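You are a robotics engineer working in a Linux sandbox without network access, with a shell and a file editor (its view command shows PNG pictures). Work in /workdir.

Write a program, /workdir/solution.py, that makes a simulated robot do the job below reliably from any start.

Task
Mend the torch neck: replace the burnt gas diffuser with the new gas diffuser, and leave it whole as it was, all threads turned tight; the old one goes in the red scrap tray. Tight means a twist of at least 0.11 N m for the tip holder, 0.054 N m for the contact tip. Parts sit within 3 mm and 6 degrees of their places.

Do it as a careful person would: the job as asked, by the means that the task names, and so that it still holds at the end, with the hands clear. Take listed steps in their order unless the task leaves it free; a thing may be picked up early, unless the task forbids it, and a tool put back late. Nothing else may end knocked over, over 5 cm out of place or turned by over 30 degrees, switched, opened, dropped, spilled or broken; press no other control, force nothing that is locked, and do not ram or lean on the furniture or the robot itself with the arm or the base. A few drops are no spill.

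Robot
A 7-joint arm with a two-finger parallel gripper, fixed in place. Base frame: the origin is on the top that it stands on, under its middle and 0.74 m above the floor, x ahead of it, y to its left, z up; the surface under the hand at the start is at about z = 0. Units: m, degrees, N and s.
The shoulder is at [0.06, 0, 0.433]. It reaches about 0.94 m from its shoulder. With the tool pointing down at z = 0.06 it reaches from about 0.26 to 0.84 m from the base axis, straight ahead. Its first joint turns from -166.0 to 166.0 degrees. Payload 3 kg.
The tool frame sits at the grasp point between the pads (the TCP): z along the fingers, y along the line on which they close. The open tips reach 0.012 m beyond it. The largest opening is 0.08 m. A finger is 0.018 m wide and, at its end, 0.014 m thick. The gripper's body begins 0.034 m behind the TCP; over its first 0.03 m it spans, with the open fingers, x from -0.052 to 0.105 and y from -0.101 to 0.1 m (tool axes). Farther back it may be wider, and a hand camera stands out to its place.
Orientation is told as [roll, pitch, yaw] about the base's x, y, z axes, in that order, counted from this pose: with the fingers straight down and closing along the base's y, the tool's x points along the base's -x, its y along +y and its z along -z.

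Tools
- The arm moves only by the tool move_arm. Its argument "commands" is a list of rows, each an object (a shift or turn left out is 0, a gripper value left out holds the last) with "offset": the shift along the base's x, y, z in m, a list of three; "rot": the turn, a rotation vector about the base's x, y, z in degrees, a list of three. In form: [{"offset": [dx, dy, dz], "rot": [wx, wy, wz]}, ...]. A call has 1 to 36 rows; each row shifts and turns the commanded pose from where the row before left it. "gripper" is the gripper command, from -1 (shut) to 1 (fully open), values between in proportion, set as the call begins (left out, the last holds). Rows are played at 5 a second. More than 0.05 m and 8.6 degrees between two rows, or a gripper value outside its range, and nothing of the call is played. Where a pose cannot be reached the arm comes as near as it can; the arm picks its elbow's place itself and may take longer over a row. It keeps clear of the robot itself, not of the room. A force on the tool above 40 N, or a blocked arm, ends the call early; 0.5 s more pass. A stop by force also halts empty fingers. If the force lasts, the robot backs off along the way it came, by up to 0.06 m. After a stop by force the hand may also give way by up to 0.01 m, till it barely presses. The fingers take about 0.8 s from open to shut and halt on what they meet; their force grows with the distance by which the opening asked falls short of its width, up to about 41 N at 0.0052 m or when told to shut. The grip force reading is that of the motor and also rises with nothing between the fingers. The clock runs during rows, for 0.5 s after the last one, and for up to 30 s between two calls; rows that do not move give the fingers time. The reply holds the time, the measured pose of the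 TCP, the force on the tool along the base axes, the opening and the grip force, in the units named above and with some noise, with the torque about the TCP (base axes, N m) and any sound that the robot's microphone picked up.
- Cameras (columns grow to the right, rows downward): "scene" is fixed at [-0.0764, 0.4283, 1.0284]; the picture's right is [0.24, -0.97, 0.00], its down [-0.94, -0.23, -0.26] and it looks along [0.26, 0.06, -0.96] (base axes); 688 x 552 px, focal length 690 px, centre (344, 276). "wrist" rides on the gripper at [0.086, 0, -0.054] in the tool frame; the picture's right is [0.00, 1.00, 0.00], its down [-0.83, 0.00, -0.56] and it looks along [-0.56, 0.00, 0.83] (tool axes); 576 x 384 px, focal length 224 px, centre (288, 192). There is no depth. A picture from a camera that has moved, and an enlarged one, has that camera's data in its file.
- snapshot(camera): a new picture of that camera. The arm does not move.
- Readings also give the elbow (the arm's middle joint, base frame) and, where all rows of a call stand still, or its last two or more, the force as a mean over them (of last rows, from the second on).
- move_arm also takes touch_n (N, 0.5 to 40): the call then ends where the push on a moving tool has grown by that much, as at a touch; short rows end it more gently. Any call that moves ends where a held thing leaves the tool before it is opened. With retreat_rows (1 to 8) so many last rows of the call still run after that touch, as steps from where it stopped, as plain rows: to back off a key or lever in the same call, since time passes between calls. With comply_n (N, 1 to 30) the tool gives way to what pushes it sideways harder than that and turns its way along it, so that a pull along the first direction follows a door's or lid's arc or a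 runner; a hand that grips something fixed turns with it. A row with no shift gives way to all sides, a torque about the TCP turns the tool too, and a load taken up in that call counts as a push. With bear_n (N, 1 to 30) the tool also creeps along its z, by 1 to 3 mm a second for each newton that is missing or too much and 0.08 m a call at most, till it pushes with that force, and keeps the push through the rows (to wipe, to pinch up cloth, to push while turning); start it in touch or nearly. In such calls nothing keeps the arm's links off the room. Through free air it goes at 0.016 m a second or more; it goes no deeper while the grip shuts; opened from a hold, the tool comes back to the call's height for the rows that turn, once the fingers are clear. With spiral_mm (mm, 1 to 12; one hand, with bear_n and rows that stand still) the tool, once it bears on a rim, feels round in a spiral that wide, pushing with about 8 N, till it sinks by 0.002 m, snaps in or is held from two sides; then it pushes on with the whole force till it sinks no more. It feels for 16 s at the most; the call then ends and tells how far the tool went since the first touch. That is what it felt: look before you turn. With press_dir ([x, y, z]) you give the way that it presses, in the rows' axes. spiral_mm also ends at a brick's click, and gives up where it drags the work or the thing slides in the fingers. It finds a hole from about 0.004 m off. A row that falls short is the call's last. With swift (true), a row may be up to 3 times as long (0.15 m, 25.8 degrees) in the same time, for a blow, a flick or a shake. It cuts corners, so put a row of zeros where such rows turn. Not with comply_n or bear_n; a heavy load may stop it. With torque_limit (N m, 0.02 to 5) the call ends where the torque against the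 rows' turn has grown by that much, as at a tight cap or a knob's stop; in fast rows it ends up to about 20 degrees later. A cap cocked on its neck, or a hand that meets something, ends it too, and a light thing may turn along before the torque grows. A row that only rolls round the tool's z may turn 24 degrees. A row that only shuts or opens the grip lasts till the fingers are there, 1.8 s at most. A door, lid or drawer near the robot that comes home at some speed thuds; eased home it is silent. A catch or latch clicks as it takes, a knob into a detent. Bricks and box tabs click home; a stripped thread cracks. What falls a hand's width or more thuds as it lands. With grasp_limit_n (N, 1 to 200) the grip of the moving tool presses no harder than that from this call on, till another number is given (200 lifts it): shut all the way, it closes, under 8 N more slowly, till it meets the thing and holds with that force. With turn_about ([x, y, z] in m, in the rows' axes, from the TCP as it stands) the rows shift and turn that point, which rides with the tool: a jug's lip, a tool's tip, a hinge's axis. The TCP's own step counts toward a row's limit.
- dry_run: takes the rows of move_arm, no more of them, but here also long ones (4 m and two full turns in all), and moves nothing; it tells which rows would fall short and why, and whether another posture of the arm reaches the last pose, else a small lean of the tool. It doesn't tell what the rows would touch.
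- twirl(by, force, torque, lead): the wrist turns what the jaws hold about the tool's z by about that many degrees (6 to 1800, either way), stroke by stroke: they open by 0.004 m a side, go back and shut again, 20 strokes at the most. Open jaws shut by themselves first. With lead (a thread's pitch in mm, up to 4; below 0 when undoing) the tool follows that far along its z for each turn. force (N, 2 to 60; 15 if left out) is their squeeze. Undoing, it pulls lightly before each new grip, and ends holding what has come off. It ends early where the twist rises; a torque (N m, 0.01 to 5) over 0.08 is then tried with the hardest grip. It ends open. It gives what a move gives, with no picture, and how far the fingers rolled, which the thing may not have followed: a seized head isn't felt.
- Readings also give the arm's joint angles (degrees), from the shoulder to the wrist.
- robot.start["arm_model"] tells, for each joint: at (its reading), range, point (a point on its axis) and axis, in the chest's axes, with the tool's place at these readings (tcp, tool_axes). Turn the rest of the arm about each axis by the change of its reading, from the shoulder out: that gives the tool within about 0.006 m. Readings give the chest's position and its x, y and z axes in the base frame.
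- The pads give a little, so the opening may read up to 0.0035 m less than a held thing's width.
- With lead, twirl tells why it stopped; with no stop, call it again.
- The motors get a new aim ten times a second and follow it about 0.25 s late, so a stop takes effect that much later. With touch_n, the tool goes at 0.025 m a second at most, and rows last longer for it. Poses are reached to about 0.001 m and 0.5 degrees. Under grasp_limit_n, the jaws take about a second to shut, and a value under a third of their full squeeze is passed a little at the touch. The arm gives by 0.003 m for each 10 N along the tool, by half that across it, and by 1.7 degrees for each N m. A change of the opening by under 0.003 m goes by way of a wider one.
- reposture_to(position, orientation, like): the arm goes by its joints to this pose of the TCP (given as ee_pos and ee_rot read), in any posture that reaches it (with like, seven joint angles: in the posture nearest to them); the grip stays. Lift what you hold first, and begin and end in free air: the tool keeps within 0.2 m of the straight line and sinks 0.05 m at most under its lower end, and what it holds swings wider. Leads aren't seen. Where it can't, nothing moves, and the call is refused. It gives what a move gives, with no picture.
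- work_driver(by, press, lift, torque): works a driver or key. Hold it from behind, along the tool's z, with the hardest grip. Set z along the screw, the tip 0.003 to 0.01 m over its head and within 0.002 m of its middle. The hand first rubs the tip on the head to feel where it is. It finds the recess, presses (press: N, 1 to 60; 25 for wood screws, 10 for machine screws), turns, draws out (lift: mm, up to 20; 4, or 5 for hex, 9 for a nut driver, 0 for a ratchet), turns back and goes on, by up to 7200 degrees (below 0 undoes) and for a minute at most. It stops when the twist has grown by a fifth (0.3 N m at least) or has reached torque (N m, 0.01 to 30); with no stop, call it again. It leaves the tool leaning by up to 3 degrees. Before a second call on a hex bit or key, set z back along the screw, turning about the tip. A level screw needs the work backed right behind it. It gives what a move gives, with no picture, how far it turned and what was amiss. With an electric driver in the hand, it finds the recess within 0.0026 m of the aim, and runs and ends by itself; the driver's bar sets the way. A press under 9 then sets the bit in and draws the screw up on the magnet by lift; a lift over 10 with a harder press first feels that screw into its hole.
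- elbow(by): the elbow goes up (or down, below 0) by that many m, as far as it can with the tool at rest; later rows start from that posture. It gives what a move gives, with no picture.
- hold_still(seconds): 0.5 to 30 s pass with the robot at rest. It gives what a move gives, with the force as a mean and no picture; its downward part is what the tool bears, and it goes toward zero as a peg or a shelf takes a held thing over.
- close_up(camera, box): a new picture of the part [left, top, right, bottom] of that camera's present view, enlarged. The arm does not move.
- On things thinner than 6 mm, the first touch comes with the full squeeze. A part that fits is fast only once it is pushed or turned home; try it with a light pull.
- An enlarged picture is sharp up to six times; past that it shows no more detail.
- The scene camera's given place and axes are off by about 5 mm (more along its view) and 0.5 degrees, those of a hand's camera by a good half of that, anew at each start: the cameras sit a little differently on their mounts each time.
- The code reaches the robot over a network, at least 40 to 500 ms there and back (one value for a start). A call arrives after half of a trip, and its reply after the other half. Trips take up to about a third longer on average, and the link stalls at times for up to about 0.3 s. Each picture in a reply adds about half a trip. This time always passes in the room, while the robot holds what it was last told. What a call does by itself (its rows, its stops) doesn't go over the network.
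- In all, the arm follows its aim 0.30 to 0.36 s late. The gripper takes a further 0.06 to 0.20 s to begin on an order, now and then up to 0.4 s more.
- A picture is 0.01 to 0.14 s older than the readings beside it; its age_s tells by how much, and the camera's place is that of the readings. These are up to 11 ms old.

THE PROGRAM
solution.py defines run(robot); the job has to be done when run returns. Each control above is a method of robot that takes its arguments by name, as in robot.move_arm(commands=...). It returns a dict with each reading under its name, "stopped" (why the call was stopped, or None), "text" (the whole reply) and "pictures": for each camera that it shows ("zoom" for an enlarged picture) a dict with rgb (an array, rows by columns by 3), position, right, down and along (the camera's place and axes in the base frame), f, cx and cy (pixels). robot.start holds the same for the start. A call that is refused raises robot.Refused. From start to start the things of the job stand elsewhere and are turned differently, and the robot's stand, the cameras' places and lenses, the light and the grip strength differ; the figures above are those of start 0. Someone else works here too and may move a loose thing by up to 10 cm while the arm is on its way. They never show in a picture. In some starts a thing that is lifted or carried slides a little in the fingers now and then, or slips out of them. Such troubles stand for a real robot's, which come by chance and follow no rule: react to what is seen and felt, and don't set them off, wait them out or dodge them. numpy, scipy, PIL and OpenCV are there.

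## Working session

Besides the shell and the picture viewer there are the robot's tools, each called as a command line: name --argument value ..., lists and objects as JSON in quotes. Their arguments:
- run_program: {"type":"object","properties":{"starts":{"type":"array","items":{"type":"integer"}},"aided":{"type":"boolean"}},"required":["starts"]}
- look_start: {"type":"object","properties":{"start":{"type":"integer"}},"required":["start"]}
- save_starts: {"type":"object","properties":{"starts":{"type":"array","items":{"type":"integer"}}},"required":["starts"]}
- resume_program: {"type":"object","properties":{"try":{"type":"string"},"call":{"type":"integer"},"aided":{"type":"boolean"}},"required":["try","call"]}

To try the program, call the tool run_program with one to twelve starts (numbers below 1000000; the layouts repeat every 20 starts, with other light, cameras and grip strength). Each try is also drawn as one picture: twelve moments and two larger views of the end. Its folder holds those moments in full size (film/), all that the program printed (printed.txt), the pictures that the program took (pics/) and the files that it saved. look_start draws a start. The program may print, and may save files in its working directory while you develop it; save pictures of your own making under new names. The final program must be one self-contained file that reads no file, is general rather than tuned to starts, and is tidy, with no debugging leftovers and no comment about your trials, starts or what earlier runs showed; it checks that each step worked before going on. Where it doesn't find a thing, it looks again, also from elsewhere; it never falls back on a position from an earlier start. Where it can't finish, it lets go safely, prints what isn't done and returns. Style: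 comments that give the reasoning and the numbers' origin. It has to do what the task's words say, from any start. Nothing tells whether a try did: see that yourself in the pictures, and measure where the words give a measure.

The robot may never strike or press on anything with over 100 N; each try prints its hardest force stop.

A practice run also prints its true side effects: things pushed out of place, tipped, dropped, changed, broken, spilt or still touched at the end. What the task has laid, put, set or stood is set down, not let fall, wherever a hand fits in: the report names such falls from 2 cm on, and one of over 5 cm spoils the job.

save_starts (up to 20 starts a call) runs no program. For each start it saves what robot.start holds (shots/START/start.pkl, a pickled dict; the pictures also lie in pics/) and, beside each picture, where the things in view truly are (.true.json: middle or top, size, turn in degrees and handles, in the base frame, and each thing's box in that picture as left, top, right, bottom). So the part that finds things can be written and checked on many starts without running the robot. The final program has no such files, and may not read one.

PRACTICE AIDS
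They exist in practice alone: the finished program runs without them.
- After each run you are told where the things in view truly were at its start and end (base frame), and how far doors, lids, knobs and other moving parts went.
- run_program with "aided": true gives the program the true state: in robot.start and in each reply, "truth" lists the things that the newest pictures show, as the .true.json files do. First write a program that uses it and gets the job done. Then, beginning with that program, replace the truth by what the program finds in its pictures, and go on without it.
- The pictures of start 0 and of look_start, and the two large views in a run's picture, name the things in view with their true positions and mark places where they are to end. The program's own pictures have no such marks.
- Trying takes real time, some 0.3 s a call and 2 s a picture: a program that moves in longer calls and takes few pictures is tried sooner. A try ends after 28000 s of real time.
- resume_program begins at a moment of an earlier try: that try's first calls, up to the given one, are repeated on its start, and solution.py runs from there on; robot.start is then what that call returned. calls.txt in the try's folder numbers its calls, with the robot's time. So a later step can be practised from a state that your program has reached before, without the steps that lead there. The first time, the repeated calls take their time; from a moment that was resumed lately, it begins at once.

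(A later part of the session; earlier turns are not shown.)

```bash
        pose = self.approach([(0, Pose(holder.foot + 0.042 * UP, bearing(self.torch) + 90, 0.0))], lambda pose: pose.moved(0.04 * UP))
        arm.go(pose, step=0.005, rest=1, touch_n=8)
        arm.shut()
        tight = arm.go(pose._replace(yaw=pose.yaw - 70), turn=2, torque_limit=0.11)
        arm.open(0.012 + 2 * JAW_PLAY)
        arm.shift(0.04, step=0.01)
        if not tight:
            raise Trouble('the contact tip does not get tight')

    def seated(self, part):
        return self.on_torch(part) and abs(part.foot[2] - part.seat) < 0.002 and (part is not self.holder or self.holder_tight)

    # ---- the whole

    def bring(self, part, put, arrived):
        """Takes the part from wherever it is and puts it, until it is seen to have arrived. After a trouble the
        part is set down if still in hand, or looked for if not, and the work starts over from there."""
        near = self.torch
        for _ in range(10):
            try:
                if self.hold:
                    self.park(part)
                if part.foot is None:
                    self.search(part, near)
                if arrived(part):
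                    return
                (self.take_from_torch if self.on_torch(part) else self.take_from_bench)(part)
                # Only a part that was gripped upright goes onto the torch; another is stood up first.
                (put if put == self.scrap or abs(upright_lean(self.hold)) < 3 else self.park)(part)
                near = self.arm.p
            except Lost:
                raise
            except Trouble as trouble:
                print(f'{part.name}: {trouble}')
                near = self.arm.p
                self.get_clear(part, trouble)
        raise Trouble(f'the {part.name} could not be handled')

    def get_clear(self, part, trouble):
        arm = self.arm
        if self.hold and not arm.holding:
            self.hold, self.load = None, np.zeros((1, 3))
            self.robot.hold_still(seconds=2)
        elif self.hold and np.linalg.norm((arm.p - self.torch)[:2]) < 0.01 and (arm.p + arm.axes @ self.hold.foot)[2] < self.clear_height(part):
            self.release(part)
            part.foot = None
        if not self.hold:
            arm.open(part.width + 2 * JAW_PLAY)
        arm.go(within_reach(arm.aim.moved(-0.06 * arm.axes[:, 2])), step=0.01)

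    def mend(self):
        self.holder_tight = False
        self.survey()
        self.search(self.new, self.torch)
        for part in (self.nozzle, self.holder, self.ring):
            self.bring(part, self.park, lambda part: not self.on_torch(part))
        self.bring(self.burnt, self.scrap, self.in_tray)
        for part in (self.new, self.ring):
            self.bring(part, self.fit, self.seated)
        self.bring(self.holder, self.screw_on, self.seated)
        self.tighten_tip()
        self.bring(self.nozzle, self.fit, self.seated)
        self.arm.shift(0.08)


def run(robot):
    Mender(robot).mend()
    print('done')
E
cat > src/z_dev.py <<'E'


import json, functools, time
np.set_printoptions(precision=4,suppress=True,linewidth=200)
LOG=[]; NAMES={'nozzle':'gas nozzle','tip holder':'tip holder','spatter ring':'spatter ring','burnt diffuser':'burnt gas diffuser','new diffuser':'new gas diffuser'}
HALF={'nozzle':.0485,'tip holder':.013,'spatter ring':.0045,'burnt diffuser':.008,'new diffuser':.008}
OUT=open('trace.txt','w')
def say(*a): print(*a,file=OUT,flush=True)
class Spy:
    def __init__(s,r): s._r=r; s.start=r.start; s.Refused=r.Refused; s.T={}; s.last=r.start; s.job=None; s.tag=''; s.n=0; s.inhand=None; s.note(r.start)
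    def note(s,r):
        for t in r.get('truth',[]):
            o=s.T.get(t['name']); k='centre' if 'centre' in t else 'top'
            if o and k in o and np.linalg.norm(np.subtract(o[k],t[k]))>.008 and np.linalg.norm(np.subtract(t[k],s.last['ee_pos']))>.06 and not (s.job and s.job.hold): say('   MOVED',t['name'],o[k],t[k],t.get('tilt'),s.last['time_s'])
            s.T[t['name']]=t
        j=s.job
        if j and j.hold and getattr(s,'part',None) and NAMES[s.part.name] in [t['name'] for t in r.get('truth',[])] and 'ee_pos' in r:
            t=s.T[NAMES[s.part.name]]; A=Rotation.from_euler('xyz',r['ee_rot'],degrees=True).as_matrix()@TOOL_DOWN
            d=((np.array(t['centre'])-r['ee_pos'])@A-j.hold.foot-j.hold.axis*HALF[s.part.name])*1000
            if s.inhand is None or np.abs(d-s.inhand).max()>1.6: say('     inhand' if s.inhand is None else '   SLID',s.part.name,d.round(1),'tilt',t['tilt'],'w',r['grip_width'],r['time_s']); s.inhand=d
        elif not (j and j.hold): s.inhand=None
    def __getattr__(s,n):
        def f(**k):
            s.n+=1
            try: r=getattr(s._r,n)(**k)
            except s.Refused as e: say('  REFUSED',n,e); raise
            if 'ee_pos' in r: s.last=r
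            s.note(r)
            if r['stopped'] or 'out of reach' in r['text'] or 'heard' in r or 'fall short' in r['text'] or 'spiral_mm' in k:
                say('    !',s.n,n,{a:b for a,b in k.items() if a not in('commands','like')},r.get('time_s'),r.get('ee_pos'),r.get('ee_rot'),'F',r.get('force'),'Tz',r.get('ft_torque',[0]*3)[2],'w',r.get('grip_width'),(r['stopped'] or '')[:70],r.get('heard',''),[l[:230] for l in r['text'].split('\n') if 'short' in l or 'spiral' in l])
            if r.get('pictures'):
                LOG.append(dict(tag=s.tag,kind=n,p=s.last['ee_pos'],rot=s.last['ee_rot'],w=s.last['grip_width'],err=s.job.camera_error.tolist(),places={f.colour:p.tolist() for f,p in s.job.places.items()},truth=list(s.T.values()))); json.dump(LOG,open('log.json','w'))
            return r
        return f
def traced(cls,name,after=None):
    inner=getattr(cls,name)
    @functools.wraps(inner)
    def f(self,*a,**k):
        spy=self.robot; part=a[0] if a and isinstance(a[0],Part) else None; old=spy.tag
        spy.tag=name+(':'+part.name if part else '')
        if part and name in('grip',): spy.part=part
        if name not in('grip','recognise'): say(f"[{spy.n} t={spy.last['time_s']}]",spy.tag)
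        try: r=inner(self,*a,**k)
        except Trouble as e: say('   TROUBLE in',name,e); raise
        finally: spy.tag=old
        if after: after(self,part,r)
        return r
    setattr(cls,name,f)
def seen(self,part,r):
    t=self.robot.T.get(NAMES[part.name])
    e=None if part.foot is None or t is None else ((part.foot+part.axis*HALF[part.name]-t['centre'])*1000).round(1)
    say('     seen',part.name,r,part.foot,'' if part.axis[2]>.99 else part.axis,'err',e,'scores',[round(x,2) for x in SC],'' if t is None or r else (t['centre'],t['tilt'])); SC.clear()
def laid(self,part,r):
    T=self.robot.T; SC.clear()
    say('     camera',self.camera_error*1000,{f.colour:p.round(4).tolist() for f,p in self.places.items()},[(n,T[n].get('centre',T[n].get('top')),T[n]['yaw']) for n in('gas nozzle','red scrap tray','leaflet') if n in T])
SC=[]
_fit=Part.fit
def fit_(self,*a,**k):
    r=_fit(self,*a,**k); SC.append(r.score); return r
Part.fit=fit_
_match=Part.match
def match_(self,p,f,a,blur):
    r=_match(self,p,f,a,blur)
    if blur==2.0 and len(f)>100: SC.append(float(r.max()))
    return r
Part.match=match_
for n in 'find_torch search take_from_bench park scrap take_from_torch unscrew thread_on screw_on tighten_tip grip'.split(): traced(Mender,n)
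traced(Mender,'recognise',seen); traced(Mender,'look_at_torch',seen); traced(Mender,'calibrate',laid)
_init=Mender.__init__
def init_(self,robot): _init(self,robot); robot.job=self
Mender.__init__=init_
_run=run
def run(robot):
    _run(Spy(robot))
E
python - <<'E'
s=open('src/a_head.py').read()
s=s.replace("from itertools import product","from itertools import islice, product")
s=s.replace('''def heading(degrees):''','''class Lost(Trouble):
    """A part is nowhere to be seen."""


def heading(degrees):''')
open('src/a_head.py','w').write(s)
s=open('src/d_room.py').read()
s=s.replace("round(6), axis=0)\n","round(6), axis=0)\n        self.top = corners[:, 2].max()\n")
open('src/d_room.py','w').write(s)
s=open('src/b_sight.py').read()
s=s.replace("""                 box((-0.014, 0.055), (-0.014, 0.014), (0, 0.085))],""","""                 box((-0.014, 0.055), (-0.014, 0.014), (0, 0.085)),
                 box((-0.009, 0.009), (-0.009, 0.009), (0, 0.1)),
                 box((-0.005, 0.005), (-0.005, 0.005), (0, 0.136))],""")
open('src/b_sight.py','w').write(s)
E
cat > build.sh <<'E'
#!/bin/bash
cd /workdir/work/src
cat a_head.py c_arm.py d_room.py b_sight.py b_parts.py e_look.py f_job.py > /workdir/solution.py
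for x in "$@"; do cat z_$x.py >> /workdir/solution.py; done
python -c "import ast;ast.parse(open('/workdir/solution.py').read())" && wc -l /workdir/solution.py
python -m pyflakes /workdir/solution.py 2>/dev/null | head
E
chmod +x build.sh; ./build.sh dev; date
```

```text
1303 /workdir/solution.py
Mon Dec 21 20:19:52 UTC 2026
```

run_program --starts '[0,7,8,13]' --aided true

```text
start 0: the program ran to its end; ended at 707 s after 377 calls; force stops 0; side effects: none; picture: runs/023_start0/film.png
truly, at the start (base frame, m): new gas diffuser middle [0.211, 0.432, 0.022], turned -36.0 degrees; contact tip middle [0.19, 0.55, 0.161], turned -90.0 degrees; gas nozzle middle [0.19, 0.55, 0.133], turned -90.0 degrees; red scrap tray top [0.075, 0.715, 0.004], turned -106.0 degrees
truly, at the end (base frame, m): contact tip middle [0.19, 0.55, 0.161], turned 56.0 degrees; gas nozzle middle [0.19, 0.55, 0.133], turned -90.0 degrees; burnt gas diffuser middle [0.077, 0.714, 0.012], turned -129.0 degrees; red scrap tray top [0.075, 0.715, 0.004], turned -106.0 degrees; scrap tray middle [0.075, 0.715, 0.015], turned -106.0 degrees; leaflet middle [0.498, 0.609, 0.133], turned -70.0 degrees
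new diffuser: the new diffuser is not where it was
done

start 7: the program ran to its end; ended at 502 s after 241 calls; force stops 1, the hardest at 40 N; side effects: none; picture: runs/023_start7/film.png
truly, at the start (base frame, m): new gas diffuser middle [0.311, 0.308, 0.008], turned -133.0 degrees; contact tip middle [0.24, 0.5, 0.161], turned -90.0 degrees; gas nozzle middle [0.24, 0.5, 0.133], turned -90.0 degrees; red scrap tray top [0.198, 0.765, 0.004], turned -73.0 degrees; leaflet middle [0.459, 0.561, 0.133], turned -96.0 degrees
truly, at the end (base frame, m): contact tip middle [0.24, 0.5, 0.161], turned 125.0 degrees; gas nozzle middle [0.24, 0.5, 0.133], turned -90.0 degrees; burnt gas diffuser middle [0.2, 0.765, 0.012], turned -71.0 degrees; red scrap tray top [0.198, 0.765, 0.004], turned -73.0 degrees; leaflet middle [0.459, 0.561, 0.133], turned -96.0 degrees; scrap tray middle [0.198, 0.765, 0.015], turned -73.0 degrees
tip holder: stopped in row 1: the force on the tool passed its limit at 40 N (the readings are from after the stop); the commanded pose is now the measured one
new diffuser: the new diffuser is not where it was
done

start 8: the program crashed; ended at 16 s after 46 calls; force stops 0; side effects: none; picture: runs/023_start8/film.png
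truly, at the start (base frame, m): new gas diffuser middle [0.0, 0.455, 0.008], turned 132.0 degrees; contact tip middle [0.09, 0.55, 0.161], turned -90.0 degrees; gas nozzle middle [0.09, 0.55, 0.133], turned -90.0 degrees; red scrap tray top [-0.007, 0.809, 0.004], turned -73.0 degrees
truly, at the end (base frame, m): new gas diffuser middle [0.0, 0.455, 0.008], turned 132.0 degrees; contact tip middle [0.09, 0.55, 0.161], turned -90.0 degrees; gas nozzle middle [0.09, 0.55, 0.133], turned -90.0 degrees; red scrap tray top [-0.007, 0.809, 0.004], turned -73.0 degrees
Traceback (most recent call last):
  File "solution.py", line 1303, in run
    _run(Spy(robot))
    ~~~~^^^^^^^^^^^^
  File "solution.py", line 1228, in run
    Mender(robot).mend()
    ~~~~~~~~~~~~~~~~~~^^
  File "solution.py", line 1214, in mend
    self.survey()
    ~~~~~~~~~~~^^
  File "solution.py", line 742, in survey
    self.find_torch()
    ~~~~~~~~~~~~~~~^^
  File "solution.py", line 1272, in f
    try: r=inner(self,*a,**k)
           ~~~~~^^^^^^^^^^^^^
  File "solution.py", line 733, in find_torch
    pose, score = TORCH.find([self.overview(point)], point, 0.6)
                              ~~~~~~~~~~~~~^^^^^^^
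  File "solution.py", line 716, in overview
    self.approach(options)
    ~~~~~~~~~~~~~^^^^^^^^^
  File "solution.py", line 683, in approach
    raise Trouble('the hand cannot get there')
<run_path>.Trouble: the hand cannot get there

start 13: the program ran to its end; ended at 533 s after 296 calls; force stops 0; side effects: none; picture: runs/023_start13/film.png
truly, at the start (base frame, m): new gas diffuser middle [0.321, 0.309, 0.008], turned 162.0 degrees; contact tip middle [0.55, 0.21, 0.161], turned 180.0 degrees; gas nozzle middle [0.55, 0.21, 0.133], turned 180.0 degrees; red scrap tray top [0.809, 0.308, 0.004], turned -159.0 degrees
truly, at the end (base frame, m): contact tip middle [0.55, 0.21, 0.161], turned 4.0 degrees; gas nozzle middle [0.55, 0.21, 0.133], turned -178.0 degrees; burnt gas diffuser middle [0.781, 0.296, 0.012], turned 178.0 degrees; red scrap tray top [0.809, 0.308, 0.004], turned -159.0 degrees; leaflet middle [0.665, -0.069, 0.133], turned -164.0 degrees; scrap tray middle [0.809, 0.308, 0.015], turned -159.0 degrees
new diffuser: the new diffuser is not where it was
done
```

```bash
cd /workdir; ls runs | tail -20; wc -l work/src/*
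```

```text
020_start7
021_start0
021_start1
021_start2
022_start10
022_start11
022_start12
022_start13
022_start14
022_start15
022_start3
022_start4
022_start5
022_start6
022_start8
022_start9
023_start0
023_start13
023_start7
023_start8
   54 work/src/a_head.py
  125 work/src/b_parts.py
  177 work/src/b_sight.py
  166 work/src/c_arm.py
   93 work/src/d_room.py
  230 work/src/e_look.py
  384 work/src/f_job.py
   74 work/src/z_dev.py
   92 work/src/z_survey.py
 1395 total
```

```bash
cd /workdir; cat work/src/a_head.py work/src/c_arm.py work/src/d_room.py
```

```text
"""Mend a torch neck: swap its burnt gas diffuser for the new one."""
from collections import namedtuple
from functools import cached_property, partial
from itertools import islice, product

import cv2
import numpy as np
from scipy.spatial import ConvexHull
from scipy.spatial.transform import Rotation

UP = np.array([0.0, 0.0, 1.0])


class Trouble(Exception):
    """A step did not work; the caller may look again and retry."""


class Slipped(Trouble):
    """The part has left the fingers."""


class Lost(Trouble):
    """A part is nowhere to be seen."""


def heading(degrees):
    """The level unit vector at this angle from the base's x."""
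    return np.array([np.cos(np.radians(degrees)), np.sin(np.radians(degrees)), 0.0])


def bearing(vector):
    return float(np.degrees(np.arctan2(vector[1], vector[0])))


def wrap(degrees):
    return (degrees + 180.0) % 360.0 - 180.0


def unit(vector):
    return vector / np.linalg.norm(vector, axis=-1, keepdims=True)


def at_height(point, z):
    return np.array([point[0], point[1], z], float)


def spin(degrees):
    return Rotation.from_euler('z', degrees, degrees=True).as_matrix()


def box(xs, ys, zs):
    return np.array([(x, y, z) for x in xs for y in ys for z in zs], float)


# ---------------------------------------------------------------- the arm

SHOULDER = np.array([0.06, 0.0, 0.433])
TOOL_DOWN = np.diag([-1.0, 1.0, -1.0])
# From the arm's model: the wrist's centre lies 0.207 m behind the TCP and 0.088 m aside; upper arm and forearm
# are 0.327 and 0.393 m long. The elbow's stops leave 0.20 to 0.72 m between shoulder and wrist; keep inside that.
WRIST_BACK, WRIST_ASIDE, UPPER_ARM, FOREARM = 0.207, 0.088, 0.327, 0.393
WRIST_NEAREST, WRIST_FARTHEST = 0.235, 0.690
# The last joint reads about (bearing of the TCP - yaw) and runs from -209 to 119 degrees: so yaw - bearing may
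# lie in this range, with a reserve for the elbow's swing.
YAW_RANGE = (-105.0, 195.0)
FINGER_REACH = 0.012


class Pose(namedtuple('Pose', 'p yaw pitch')):
    """A place of the TCP with a yaw that counts whole turns, and a lean about the jaws' closing line."""

    @property
    def axes(self):
        return Rotation.from_euler('yz', [self.pitch, self.yaw], degrees=True).as_matrix() @ TOOL_DOWN

    def moved(self, shift):
        return self._replace(p=self.p + shift)

    def towards(self, other, share):
        return Pose(*(a + (b - a) * share for a, b in zip(self, other)))


def arm_points(pose):
    """Wrist centre and elbow for this pose, with the elbow upright."""
    along = pose.axes[:, 2]
    flange = pose.p - WRIST_BACK * along
    out = flange - SHOULDER
    wrist = flange - WRIST_ASIDE * unit(out - (out @ along) * along)
    span = np.linalg.norm(wrist - SHOULDER)
    line = (wrist - SHOULDER) / span
    run = (span ** 2 + UPPER_ARM ** 2 - FOREARM ** 2) / (2 * span)
    rise = np.sqrt(max(UPPER_ARM ** 2 - run ** 2, 0.0))
    return wrist, SHOULDER + run * line + rise * unit(UP - line[2] * line)


def overreach(pose):
    """How far the wrist lies beyond (+) or short of (-) its comfortable range."""
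    span = np.linalg.norm(arm_points(pose)[0] - SHOULDER)
    return span - np.clip(span, WRIST_NEAREST, WRIST_FARTHEST)


def within_reach(pose):
    """The pose, shifted to or from the base as far as the reach needs."""
    outward = heading(bearing(pose.p - SHOULDER))
    for _ in range(8):
        excess = overreach(pose)
        if abs(excess) < 0.0005:
            break
        pose = pose.moved(-excess * outward)
    return pose


def yaws_like(yaw, point, period=360.0):
    """All yaws, equal to this one but for whole periods, that the last joint allows at that point."""
    low, high = bearing(point - SHOULDER) + np.array(YAW_RANGE)
    return np.arange(low + (yaw - low) % period, high, period)


class Arm:
    """Moves the tool and keeps account of the commanded pose, which the robot does not tell."""

    def __init__(self, robot):
        self.robot = robot
        self.reply = robot.start
        self.holding = False
        self.take_over()

    @property
    def axes(self):
        return Rotation.from_euler('xyz', self.reply['ee_rot'], degrees=True).as_matrix() @ TOOL_DOWN

    @property
    def p(self):
        return np.array(self.reply['ee_pos'], float)

    @property
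    def width(self):
        return self.reply['grip_width']

    def take_over(self):
        """After a call that ended early, the commanded pose is where the tool is. The last joint tells which
        whole turn the yaw is in."""
        _, pitch, yaw = self.reply['ee_rot']
        about = bearing(self.p - SHOULDER) - self.reply['joint angles'][6]
        self.aim, self.aim_axes = Pose(self.p, about + wrap(yaw - about), pitch), self.axes
        self.arrivals = 1

    def rows(self, poses):
        rows, p, axes = [], self.aim.p, self.aim_axes
        for pose in poses:
            turn = Rotation.from_matrix(pose.axes @ axes.T).as_rotvec(degrees=True)
            rows.append({'offset': (pose.p - p).tolist(), 'rot': turn.tolist()})
            p, axes = pose.p, pose.axes
        return rows

    def line(self, start, end, step=0.04, turn=8.0):
        """The poses of a straight move, one a row; a row may shift 0.05 m and turn 8.6 degrees at the most."""
        angle = np.hypot(end.yaw - start.yaw, end.pitch - start.pitch)
        count = int(np.ceil(max(np.linalg.norm(end.p - start.p) / step, angle / turn, 1)))
        return [start.towards(end, (i + 1) / count) for i in range(count)]

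    def play(self, poses, **options):
        """Plays the poses; tells whether a touch or a twist ended them early."""
        for first in range(0, len(poses), 36):
            batch = poses[first:first + 36]
            self.reply = self.robot.move_arm(commands=self.rows(batch), **options)
            stop, fell_short = self.reply['stopped'] or '', 'out of reach' in self.reply['text']
            self.aim, self.aim_axes = batch[-1], batch[-1].axes
            if stop or fell_short:
                self.take_over()
            # The thinnest thing gripped is 0.011 m wide, so jaws under 0.006 m are empty.
            if self.holding and (self.width < 0.006 or 'left the tool' in stop):
                self.holding = False
                raise Slipped('it slipped out of the fingers')
            if stop and ('touch_n' in options or 'torque_limit' in options or 'bear_n' in options):
                return True
            if stop or fell_short:
                raise Trouble(stop or 'the arm fell short')
        return False

    def go(self, pose, step=0.04, turn=8.0, rest=0, **options):
        return self.play(self.line(self.aim, pose, step, turn) + [pose] * rest, **options)

    def shift(self, dz, **options):
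        return self.go(self.aim.moved(dz * UP), **options)

    def arrive(self, path):
        """Plays a path through free air. The tool then rests within some 0.5 mm of its command, on either side:
        the mean of these misses is the error of the account."""
        self.play(path + path[-1:])
        self.arrivals += 1
        self.aim = self.aim.moved((self.p - self.aim.p) / min(self.arrivals, 10))

    def open(self, width):
        self.holding = False
        self.play([self.aim], gripper=float(np.clip(width / 0.04 - 1, -1, 1)))

    def shut(self):
        self.play([self.aim], gripper=-1.0)

    def can_play(self, poses):
        """Asks the robot whether a path is within its joints' range and clear of its own body."""
        picked = [poses[i] for i in np.unique(np.linspace(0, len(poses) - 1, 30).round().astype(int))]
        try:
            return 'fall short' not in self.robot.dry_run(commands=self.rows(picked))['text']
        except self.robot.Refused:
            return False

    def reposture(self, pose):
        """Goes by the joints to a pose high over the bench, with the elbow upright; tells whether it could."""
        turn = bearing(pose.p - SHOULDER)
        try:
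            self.reply = self.robot.reposture_to(position=pose.p.tolist(), orientation=[0, pose.pitch, wrap(pose.yaw)],
                                                 like=[turn, 0, 0, 110, 0, 70, turn - pose.yaw])
        except self.robot.Refused:
            return False
        self.take_over()
        return True


# ---------------------------------------------------------------- keeping clear

class Solid:
    """A convex obstacle."""

    def __init__(self, corners):
        self.planes = np.unique(ConvexHull(corners).equations.round(6), axis=0)
        self.top = corners[:, 2].max()

    def distance(self, points):
        """Distance outside the solid; at its edges it comes out somewhat too small, which is the safe side."""
        return (points @ self.planes[:, :3].T + self.planes[:, 3]).max(axis=-1)


def placed(corners, origin, yaw):
    return corners @ spin(yaw).T + at_height(origin, 0.0)


# The robot's pedestal with its foot and its post, as measured in the scene pictures.
PEDESTAL = [Solid(box((-0.18, 0.155), (-0.135, 0.225), (0.0, 0.1))),
            Solid(box((-0.1, 0.14), (-0.1, 0.1), (0.1, 0.5))),
            Solid(box((-0.19, -0.11), (0.14, 0.22), (0.1, 1.2)))]


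def grid(xs, ys, zs, step=0.014):
    """Points that fill a box."""
    return box(*(np.linspace(a, b, int(np.ceil(abs(b - a) / step)) + 1) for a, b in (xs, ys, zs)))


# The hand in tool axes, from the robot's description: the palm, the camera on its arm, and the wrist behind.
HAND = np.vstack([grid((-0.052, 0.035), (-0.101, 0.101), (-0.034, -0.034)),
                  grid((-0.052, 0.035), (-0.101, 0.101), (-0.065, -0.1), 0.035),
                  grid((0.035, 0.11), (-0.022, 0.022), (-0.034, -0.076)),
                  grid((-0.06, 0.06), (-0.06, 0.06), (-0.13, -0.25), 0.04)])


def finger_points(opening):
    """The fingers in tool axes: 0.018 m wide, 0.014 m thick at their ends and twice that at the palm."""
    inner = opening / 2
    finger = np.vstack([grid((-0.009, 0.009), (inner, inner + 0.014), (FINGER_REACH, -0.008), 0.009),
                        grid((-0.011, 0.011), (inner + 0.004, inner + 0.022), (-0.02, -0.02), 0.009),
                        grid((-0.011, 0.011), (inner + 0.008, inner + 0.028), (-0.03, -0.03), 0.009)])
    return np.vstack([finger, finger * [1, -1, 1]])


def forearm_points(pose):
    """The underside of wrist and forearm: 0.06 m thick about their axis, and bulging to 0.11 m at the sides."""
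    wrist, elbow = arm_points(pose)
    side = heading(bearing(wrist - SHOULDER) + 90)
    return np.array([wrist + (elbow - wrist) * share + side * aside - UP * (0.06 if abs(aside) < 0.1 else 0.03)
                     for share in np.arange(-0.15, 0.6, 0.05) for aside in np.linspace(-0.11, 0.11, 9)])


def gap(points, solids):
    return min((solid.distance(points).min() for solid in solids), default=1.0)


def hand_gap(pose, solids):
    """The least distance of palm, camera and forearm from the bench and the solids."""
    hand = HAND @ pose.axes.T + pose.p
    return min(hand[:, 2].min(), gap(hand, solids + PEDESTAL), gap(forearm_points(pose), solids))


def finger_gap(pose, opening, solids):
    return gap(finger_points(opening) @ pose.axes.T + pose.p, solids + PEDESTAL)


def route(arm, goal, solids, load):
    """Up, across and down to the goal, at the lowest height where hand and load (points in tool axes) stay
    0.015 m clear, or as clear as they are at the path's ends."""
    def clearance(pose):
        ends = np.vstack([finger_points(arm.width), load]) @ pose.axes.T + pose.p
        return min(hand_gap(pose, solids), ends[:, 2].min(), gap(ends, solids + PEDESTAL))

    start = arm.aim
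    wanted = min(0.015, clearance(start), clearance(goal)) - 0.001
    for height in np.arange(min(start.p[2], goal.p[2]), 0.5, 0.02):
        corners = [start] + [end._replace(p=at_height(end.p, max(height, end.p[2]))) for end in (start, goal)]
        corners = [a for a, b in zip(corners, [None] + corners) if b is None or differ(a, b)]
        corners += [goal] * differ(corners[-1], goal)
        legs = list(zip(corners, corners[1:]))
        if all(clearance(within_reach(pose)) >= wanted for a, b in legs for pose in arm.line(a, b, 0.02)):
            path = [start]
            for pose in [within_reach(pose) for a, b in legs for pose in arm.line(a, b)][:-1] + [goal]:
                path += arm.line(path[-1], pose, 0.048, 8.2)
            return path[1:]
    return None


def differ(a, b):
    return bool(np.linalg.norm(a.p - b.p) > 1e-5 or abs(a.yaw - b.yaw) + abs(a.pitch - b.pitch) > 1e-3)
```

```bash
cd /workdir; cat work/src/b_sight.py work/src/b_parts.py
```

```text
# ---------------------------------------------------------------- pictures

class Picture:
    """A picture with its camera. The offset corrects the camera's place; the hand's hulls mark what it hides."""

    def __init__(self, data, offset=0.0, hand=()):
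        self.eye = np.array(data['position'], float) + offset
        self.basis = np.array([data['right'], data['down'], data['along']], float)
        self.focal = data['f']
        self.centre = np.array([data['cx'], data['cy']]) - 0.5
        # Logarithms turn light and colour cast into constants; the 6 keeps the grain of dark places down.
        self.log = np.log(np.asarray(data['rgb'], np.float32) + 6)
        self.size = np.array(self.log.shape[1::-1])
        self.visible = np.ones(self.log.shape[:2], np.float32)
        for points in hand:
            cv2.fillConvexPoly(self.visible, cv2.convexHull(self.pixels(points).round().astype(np.int32)), 0.0)
        self.edge_fields = {}

    def pixels(self, points):
        local = (points - self.eye) @ self.basis.T
        return self.centre + self.focal * local[..., :2] / np.maximum(local[..., 2:], 0.005)

    def read(self, image, pixels):
        """The image's values at these pixels, 0 beyond its border."""
        flat = np.resize(pixels.astype(np.float32), (pixels.size // 2000 + 1, 1000, 2))
        values = cv2.remap(image, flat, None, cv2.INTER_LINEAR).reshape(-1, *image.shape[2:])
        return values[:pixels.size // 2].reshape(*pixels.shape[:-1], *image.shape[2:])

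    def at(self, image, points):
        return self.read(image, self.pixels(points))

    @cached_property
    def colours(self):
        """Masks of the things' colours, told from the bench's own green so that light and cast drop out."""
        red, green, blue = cv2.split(cv2.GaussianBlur(self.log, (0, 0), 0.7))
        tints = np.dstack([red - green, blue - green, (red + green + blue) / 3])
        # A cast trades red for blue and leaves their sum, which is about -0.14 on the bench and 0 on grey things.
        greenish = (abs(tints[..., 0] + tints[..., 1] + 0.15) < 0.06) & (abs(tints[..., 0] - tints[..., 1]) < 0.35)
        red, blue, light = cv2.split(tints - (np.median(tints[greenish], axis=0) if greenish.any() else 0))
        # Measured (red, blue): plate (-0.3, 0.14), rack (0.27, -0.28), tray (1.2, 0.05), paper (0.12, 0.02).
        # Each bound lies about halfway between such a colour and its neighbour's.
        masks = {'teal': (red < -0.13) & (blue > 0.06) & (blue < 0.3) & (blue < -0.75 * red),
                 'tan': (red > 0.15) & (red < 0.5) & (blue < -0.14),
                 'red': (red > 0.55) & (blue > -0.15),
                 'white': (abs(red - 0.13) < 0.1) & (abs(blue - 0.02) < 0.11) & (light > 0.2),
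                 'bench': (abs(red) < 0.08) & (abs(blue) < 0.07) & (red + blue < 0.08) & (abs(light + 0.1) < 0.5)}
        return {name: mask * self.visible for name, mask in masks.items()}

    def near(self, colour, pixels):
        """A mask of the places within so many pixels of that colour."""
        return cv2.dilate(self.colours[colour], np.ones((2 * int(pixels) + 1,) * 2))

    @cached_property
    def specks(self):
        """A mask of what is small and stands out from its surroundings by 15 % in some colour."""
        grey = (self.log * 45).astype(np.uint8)
        odd = cv2.absdiff(grey, cv2.medianBlur(grey, 31)).max(axis=2) > 0.15 * 45
        return cv2.morphologyEx(odd * self.visible, cv2.MORPH_CLOSE, np.ones((9, 9)))

    def edges(self, blur):
        """The edges as vectors at twice their angle, so that dark-to-light and light-to-dark count alike.
        Their length nears 1 for steps of well over 8 % in brightness."""
        blur = round(max(blur, 0.6), 1)
        if blur not in self.edge_fields:
            down, right = np.gradient(cv2.GaussianBlur(self.log, (0, 0), blur), axis=(0, 1))
            field = np.dstack([(right ** 2 - down ** 2).mean(axis=2), (2 * right * down).mean(axis=2)])
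            field *= 2 * np.pi * (blur ** 2 + 0.5)
            step = np.sqrt(np.linalg.norm(field, axis=2)) + 1e-6
            self.edge_fields[blur] = field * (self.visible / (step * (step + 0.08)))[..., None]
        return self.edge_fields[blur]


def climb(score, seeds, steps, rounds=9):
    """The best-scoring pose near the seeds: the best are tried a step to each side, ever fewer of them and with
    ever smaller steps. The score also gets the step's share of the first, to blur by."""
    around = np.array(list(product((0, -1, 1), repeat=len(steps)))) * np.array(steps)
    poses = np.asarray(seeds, float)
    for share in 0.65 ** np.arange(rounds + 1):
        values = np.concatenate([score(poses[i:i + 3000], share) for i in range(0, len(poses), 3000)])
        best = poses[np.argsort(-values)[:4 + int(60 * share ** 2)]]
        poses = np.unique((best[:, None] + around * share).reshape(-1, len(steps)), axis=0)
    return best[0], float(values.max())


def patch(middle, reach, step):
    """Level places (x, y) that fill a circle."""
    line = np.arange(-(reach // step), reach // step + 1) * step
    places = np.stack(np.meshgrid(line, line), axis=-1).reshape(-1, 2)
    return places[np.linalg.norm(places, axis=1) <= reach] + middle[:2]


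def with_yaws(places, step):
    yaws = np.arange(0, 360, step)
    return np.column_stack([np.repeat(places, len(yaws), axis=0), np.tile(yaws, len(places))])


# ---------------------------------------------------------------- the things on the bench

def rim(xs, ys, z, out):
    """Points along a level rectangle's sides, that much outside of it."""
    (x0, x1), (y0, y1) = xs, ys
    return np.vstack([grid(xs, (y, y), (z, z), (x1 - x0) / 12) for y in (y0 - out, y1 + out)] +
                     [grid((x, x), ys, (z, z), (y1 - y0) / 8) for x in (x0 - out, x1 + out)])


def sloped(points):
    """Lays level points onto the leaflet's face, which rises 0.26 m over 0.147 m."""
    return np.column_stack([points[:, 0], np.outer(points[:, 1], unit(np.array([0.147, 0.26])))])


class Fixture:
    """A thing known by a coloured rectangular face; all sizes are measured in the pictures."""

    def __init__(self, colour, xs, ys, heights, bodies, lay=lambda points: points, marks=None):
        self.colour, self.bodies, self.marks = colour, bodies, marks
        self.step = min(np.ptp(ys) / 6, 0.03)
        self.inside, self.outside = (
            lay(np.vstack([rim(xs, ys, z, side * self.step * 0.5 ** i) for z in heights for i in range(4)]))
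            for side in (-1, 1))
        self.middle = self.inside.mean(axis=0)

    def score(self, pictures, poses, share):
        """For the share of the outline where the colour ends; against, where it goes on or bench lies inside."""
        def world(points):
            level = (points[:, 0] + 1j * points[:, 1]) * np.exp(1j * np.radians(poses[:, 2:]))
            return np.dstack([level.real + poses[:, :1], level.imag + poses[:, 1:2], 0 * level.real + points[:, 2]])

        inside, outside = world(self.inside), world(self.outside)
        total = 0.0
        for picture in pictures:
            own, pale, bench = (picture.colours[name] for name in (self.colour, 'white', 'bench'))
            within = picture.at(np.dstack([own, bench]), inside)
            beyond = picture.at(picture.visible - np.maximum(1.5 * own, pale), outside)
            outline = (within[..., 0] * beyond).mean(axis=1)
            if self.marks:
                colour, points = self.marks
                outline *= 0.2 + 0.8 * picture.at(picture.near(colour, 2 + 12 * share), world(points)).mean(axis=1)
            total += outline - within[..., 1].mean(axis=1) / 4
        return total

    def refine(self, pictures, seeds):
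        return climb(partial(self.score, pictures), seeds, [self.step, self.step, 6.0], 10)

    def find(self, pictures, middle, reach):
        """Place and yaw of the best match within reach, and its score: up to about 1 for each picture."""
        places = patch(middle, reach, self.step)
        points = np.column_stack([places, np.full(len(places), self.middle[2])])
        seen = sum(picture.at(picture.near(self.colour, 15), points) for picture in pictures)
        seeds = with_yaws(places[seen > 0.5], 10)
        if not len(seeds):
            return None, 0.0
        shift = complex(*self.middle[:2]) * np.exp(1j * np.radians(seeds[:, 2]))
        return self.refine(pictures, seeds - np.column_stack([shift.real, shift.imag, 0 * shift.real]))

    def solids(self, pose):
        return [Solid(placed(body, pose, pose[2])) for body in self.bodies]


# The torch's frame has its origin under the upright stem and x towards the clamp, whose top is white.
TORCH = Fixture('teal', (-0.0405, 0.1375), (-0.044, 0.044), [0.006],
                [box((-0.0405, 0.1375), (-0.044, 0.044), (0, 0.006)),
                 box((0.05, 0.14), (-0.027, 0.027), (0, 0.06)),
                 box((-0.014, 0.055), (-0.014, 0.014), (0, 0.085)),
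                 box((-0.009, 0.009), (-0.009, 0.009), (0, 0.1)),
                 box((-0.005, 0.005), (-0.005, 0.005), (0, 0.136))],
                marks=('white', grid((0.058, 0.083), (-0.02, 0.02), (0.055, 0.055))))
RACK = Fixture('tan', (-0.145, 0.145), (-0.035, 0.035), [0.014], [box((-0.145, 0.145), (-0.035, 0.035), (0, 0.014))])
TRAY = Fixture('red', (-0.065, 0.065), (-0.048, 0.048), [0.0, 0.03],
               [box((x, x + 0.005), (-0.048, 0.048), (0, 0.03)) for x in (-0.065, 0.06)] +
               [box((-0.065, 0.065), (y, y + 0.005), (0, 0.03)) for y in (-0.048, 0.043)])
# Floor and wall are as pale as the leaflet, but lack its teal drawings.
LEAFLET = Fixture('white', (-0.21, 0.21), (0.0, 0.3), [0.0],
                  [np.vstack([box((-0.21, 0.21), (0, 0.193), (0,)), box((-0.21, 0.21), (0.14, 0.153), (0.265,))])],
                  sloped, ('teal', sloped(np.vstack([box((0.12, 0.155, 0.19), (0.052, 0.085), (0,)),
                                                     [(0.065, 0.042, 0), (-0.127, 0.188, 0)]]))))


# ---------------------------------------------------------------- the torch's parts

Sighting = namedtuple('Sighting', 'score foot axis')


class Part:
    """A turned part. Its profile is a list of (radius, height over its foot), as measured in enlarged pictures;
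    seat is its foot's height on the torch, grip the TCP's height over its foot, width what the jaws then read.
    Lying, it is gripped lying_grip from its foot; set down with up to steady degrees of tilt, it rights itself."""

    def __init__(self, name, profile, bores, seat, grip, width, lying_grip, steady):
        self.name, self.seat, self.grip, self.width = name, seat, grip, width
        self.lying_grip, self.steady = lying_grip, steady
        self.radius, self.height = np.max(profile, axis=0)
        self.foot, self.axis = None, UP
        # Samples along the sides: radius, height, slope, length, left or right.
        flanks = []
        for (r0, z0), (r1, z1) in zip(profile, profile[1:]):
            count = int(np.ceil((z1 - z0) / 0.004))
            flanks += [(r0 + (r1 - r0) * share, z0 + (z1 - z0) * share, (r1 - r0) / (z1 - z0), (z1 - z0) / count, side)
                       for share in (np.arange(count) + 0.5) / max(count, 1) for side in (-1, 1)]
        self.flanks = np.array(flanks).T
        # Samples round the end faces: radius, height, angle, the way the face looks, whether it is a bore.
        circles = [(*profile[0], -1, 0), (*profile[-1], 1, 0), (bores[0], 0, -1, 1), (bores[1], self.height, 1, 1)]
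        self.circles = np.array([(r, z, angle, facing, bore) for r, z, facing, bore in circles if r
                                 for angle in np.linspace(-np.pi, np.pi, 20, endpoint=False) + np.pi / 20]).T

    def outline(self, feet, axes, eye):
        """For each pose, the part's edges as seen from the eye: short strokes (middles, vectors), none if hidden."""
        high = ((eye - feet) * axes).sum(axis=1, keepdims=True)
        aside = eye - feet - high * axes
        far = np.linalg.norm(aside, axis=1, keepdims=True) + 1e-9
        frame = np.stack([aside / far, np.cross(axes, aside / far), axes], axis=1)
        # A side shows as an edge where its tangent plane passes through the eye.
        r, z, slope, length, side = self.flanks
        cos = (r + slope * (high - z)) / far
        sin = side * np.sqrt(np.clip(1 - cos ** 2, 0, 1))
        middles = [np.dstack([r * cos, r * sin, z + 0 * cos])]
        strokes = [np.dstack([slope * cos, slope * sin, 1 + 0 * cos]) * (length * (abs(cos) < 1))[..., None]]
        r, z, angle, facing, bore = self.circles
        cos, sin = np.cos(angle), np.sin(angle)
        shown = (facing * (high - z) > 0.2 * far) | ((bore == 0) & (cos * far > r))
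        middles.append(np.column_stack([r * cos, r * sin, z]) + 0 * far[..., None])
        strokes.append(np.column_stack([-sin, cos, 0 * r]) * (r * np.pi / 10 * shown)[..., None])
        return feet[:, None] + np.hstack(middles) @ frame, np.hstack(strokes) @ frame

    def match(self, picture, feet, axes, blur):
        """How well the picture's edges run along the outline: about 0 in clutter, 0.5 to 0.8 on the part."""
        middles, strokes = self.outline(feet, axes + 0 * feet, picture.eye)
        pixels = picture.pixels(middles)
        strokes = (picture.pixels(middles + strokes) - pixels) @ np.array([1, 1j])
        length = abs(strokes) + 1e-9
        edges = picture.read(picture.edges(blur), pixels) @ np.array([1, 1j])
        return -(edges.conj() * strokes ** 2 / length).real.sum(axis=1) / length.sum(axis=1)

    def resting(self, poses, floor):
        """Feet and axes for poses on the floor: (x, y) stands, (x, y, yaw) lies with its middle there."""
        places = np.column_stack([poses[:, :2], floor(poses[:, :2])])
        if poses.shape[1] == 2:
            return places, UP + 0 * places
        axes = np.column_stack([np.cos(np.radians(poses[:, 2])), np.sin(np.radians(poses[:, 2])), 0 * poses[:, 2]])
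        return places + self.radius * UP - axes * self.height / 2, axes

    def fit(self, picture, middle, reach, floor, lying=False):
        """The best match within reach of that place, standing or lying on the floor (a height for each place)."""
        sharp = picture.focal / np.linalg.norm(middle - picture.eye)
        seeds, steps = patch(middle, reach, 0.002), [0.002, 0.002]
        if lying:
            turn = 180 / round(self.height / 0.003 + 6)
            seeds, steps = with_yaws(patch(middle, reach, 0.003), turn), [0.003, 0.003, turn]
        pose, score = climb(lambda poses, share: self.match(picture, *self.resting(poses, floor),
                                                            sharp * max(0.0012 * share, 0.00025)), seeds, steps)
        (foot,), (axis,) = self.resting(pose[None], floor)
        return Sighting(score, foot, axis)

    def fit_freely(self, picture, foot, axis=UP):
        """The best match near a fair guess, with the distance from the camera free too: the size tells it."""
        ray = unit(foot + self.height * axis - picture.eye)
        across = unit(np.cross(ray, picture.basis[1]))
        ways = np.array([across, np.cross(ray, across), ray])
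        sharp = picture.focal / np.linalg.norm(foot - picture.eye)
        shift, score = climb(lambda shifts, share: self.match(picture, foot + shifts @ ways, axis,
                                                              sharp * max(0.0008 * share, 0.00025)),
                             np.zeros((1, 3)), [0.001, 0.001, 0.005])
        return Sighting(score, foot + shift @ ways, axis)

    def suspects(self, picture, middle, reach, floor):
        """The places in a wide picture that look most like the part, each 0.02 m from the others."""
        places = patch(middle, reach, 0.003)
        feet = np.column_stack([places, floor(places)])
        found = []
        for rise, turns in ((self.height, None), (self.radius, 20 if self.height < 0.03 else 10)):
            poses = places[picture.at(picture.specks, feet + rise * UP) > 0.5]
            poses = with_yaws(poses, turns) if turns else poses
            found += [np.column_stack([some[:, :2], self.match(picture, *self.resting(some, floor), 0.8)])
                      for some in np.array_split(poses, len(poses) // 3000 + 1) if len(some)]
        found = np.vstack(found + [np.zeros((0, 3))])
        while len(found):
            best = found[found[:, 2].argmax()]
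            yield at_height(best, floor(best[None, :2])[0]), best[2]
            found = found[np.linalg.norm(found[:, :2] - best[:2], axis=1) > 0.02]

    def points(self, foot, axis):
        """Points on a cylinder round the part."""
        across = unit(np.cross(axis, (0.6, 0.8, 0.01)))
        return np.array([foot + z * axis + self.radius * (np.cos(a) * across + np.sin(a) * np.cross(axis, across))
                         for z in np.linspace(0, self.height, 2 + int(self.height / 0.015))
                         for a in np.arange(8) * np.pi / 4])


def torch_parts():
    """Nozzle, tip holder with its contact tip, spatter ring, burnt diffuser, new diffuser. The fingertips stay
    0.0015 m clear of what a short part stands on, and the palm 0.006 m clear of a long part's top. The steady tilt
    is about half of that at which the part would topple."""
    nozzle = [(0.0133, 0.0), (0.0133, 0.069), (0.0105, 0.097)]
    holder = [(0.0086, 0.0), (0.0086, 0.024), (0.0072, 0.026), (0.006, 0.026), (0.006, 0.046), (0.0035, 0.054)]
    ring = [(0.0094, 0.0), (0.0094, 0.009)]
    diffuser = [(0.0094, 0.0), (0.0094, 0.0158)]
    return (Part('nozzle', nozzle, (0.0105, 0.0082), 0.084, 0.070, 0.0263, 0.068, 5),
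            Part('tip holder', holder, (0.005, 0), 0.125, 0.026, 0.0168, 0.043, 10),
            Part('spatter ring', ring, (0.007, 0.007), 0.116, 0.0135, 0.018, 0.0045, 30),
            Part('burnt diffuser', diffuser, (0.007, 0.007), 0.1, 0.014, 0.018, 0.008, 25),
            Part('new diffuser', diffuser, (0.007, 0.007), 0.1, 0.014, 0.018, 0.008, 25))
```

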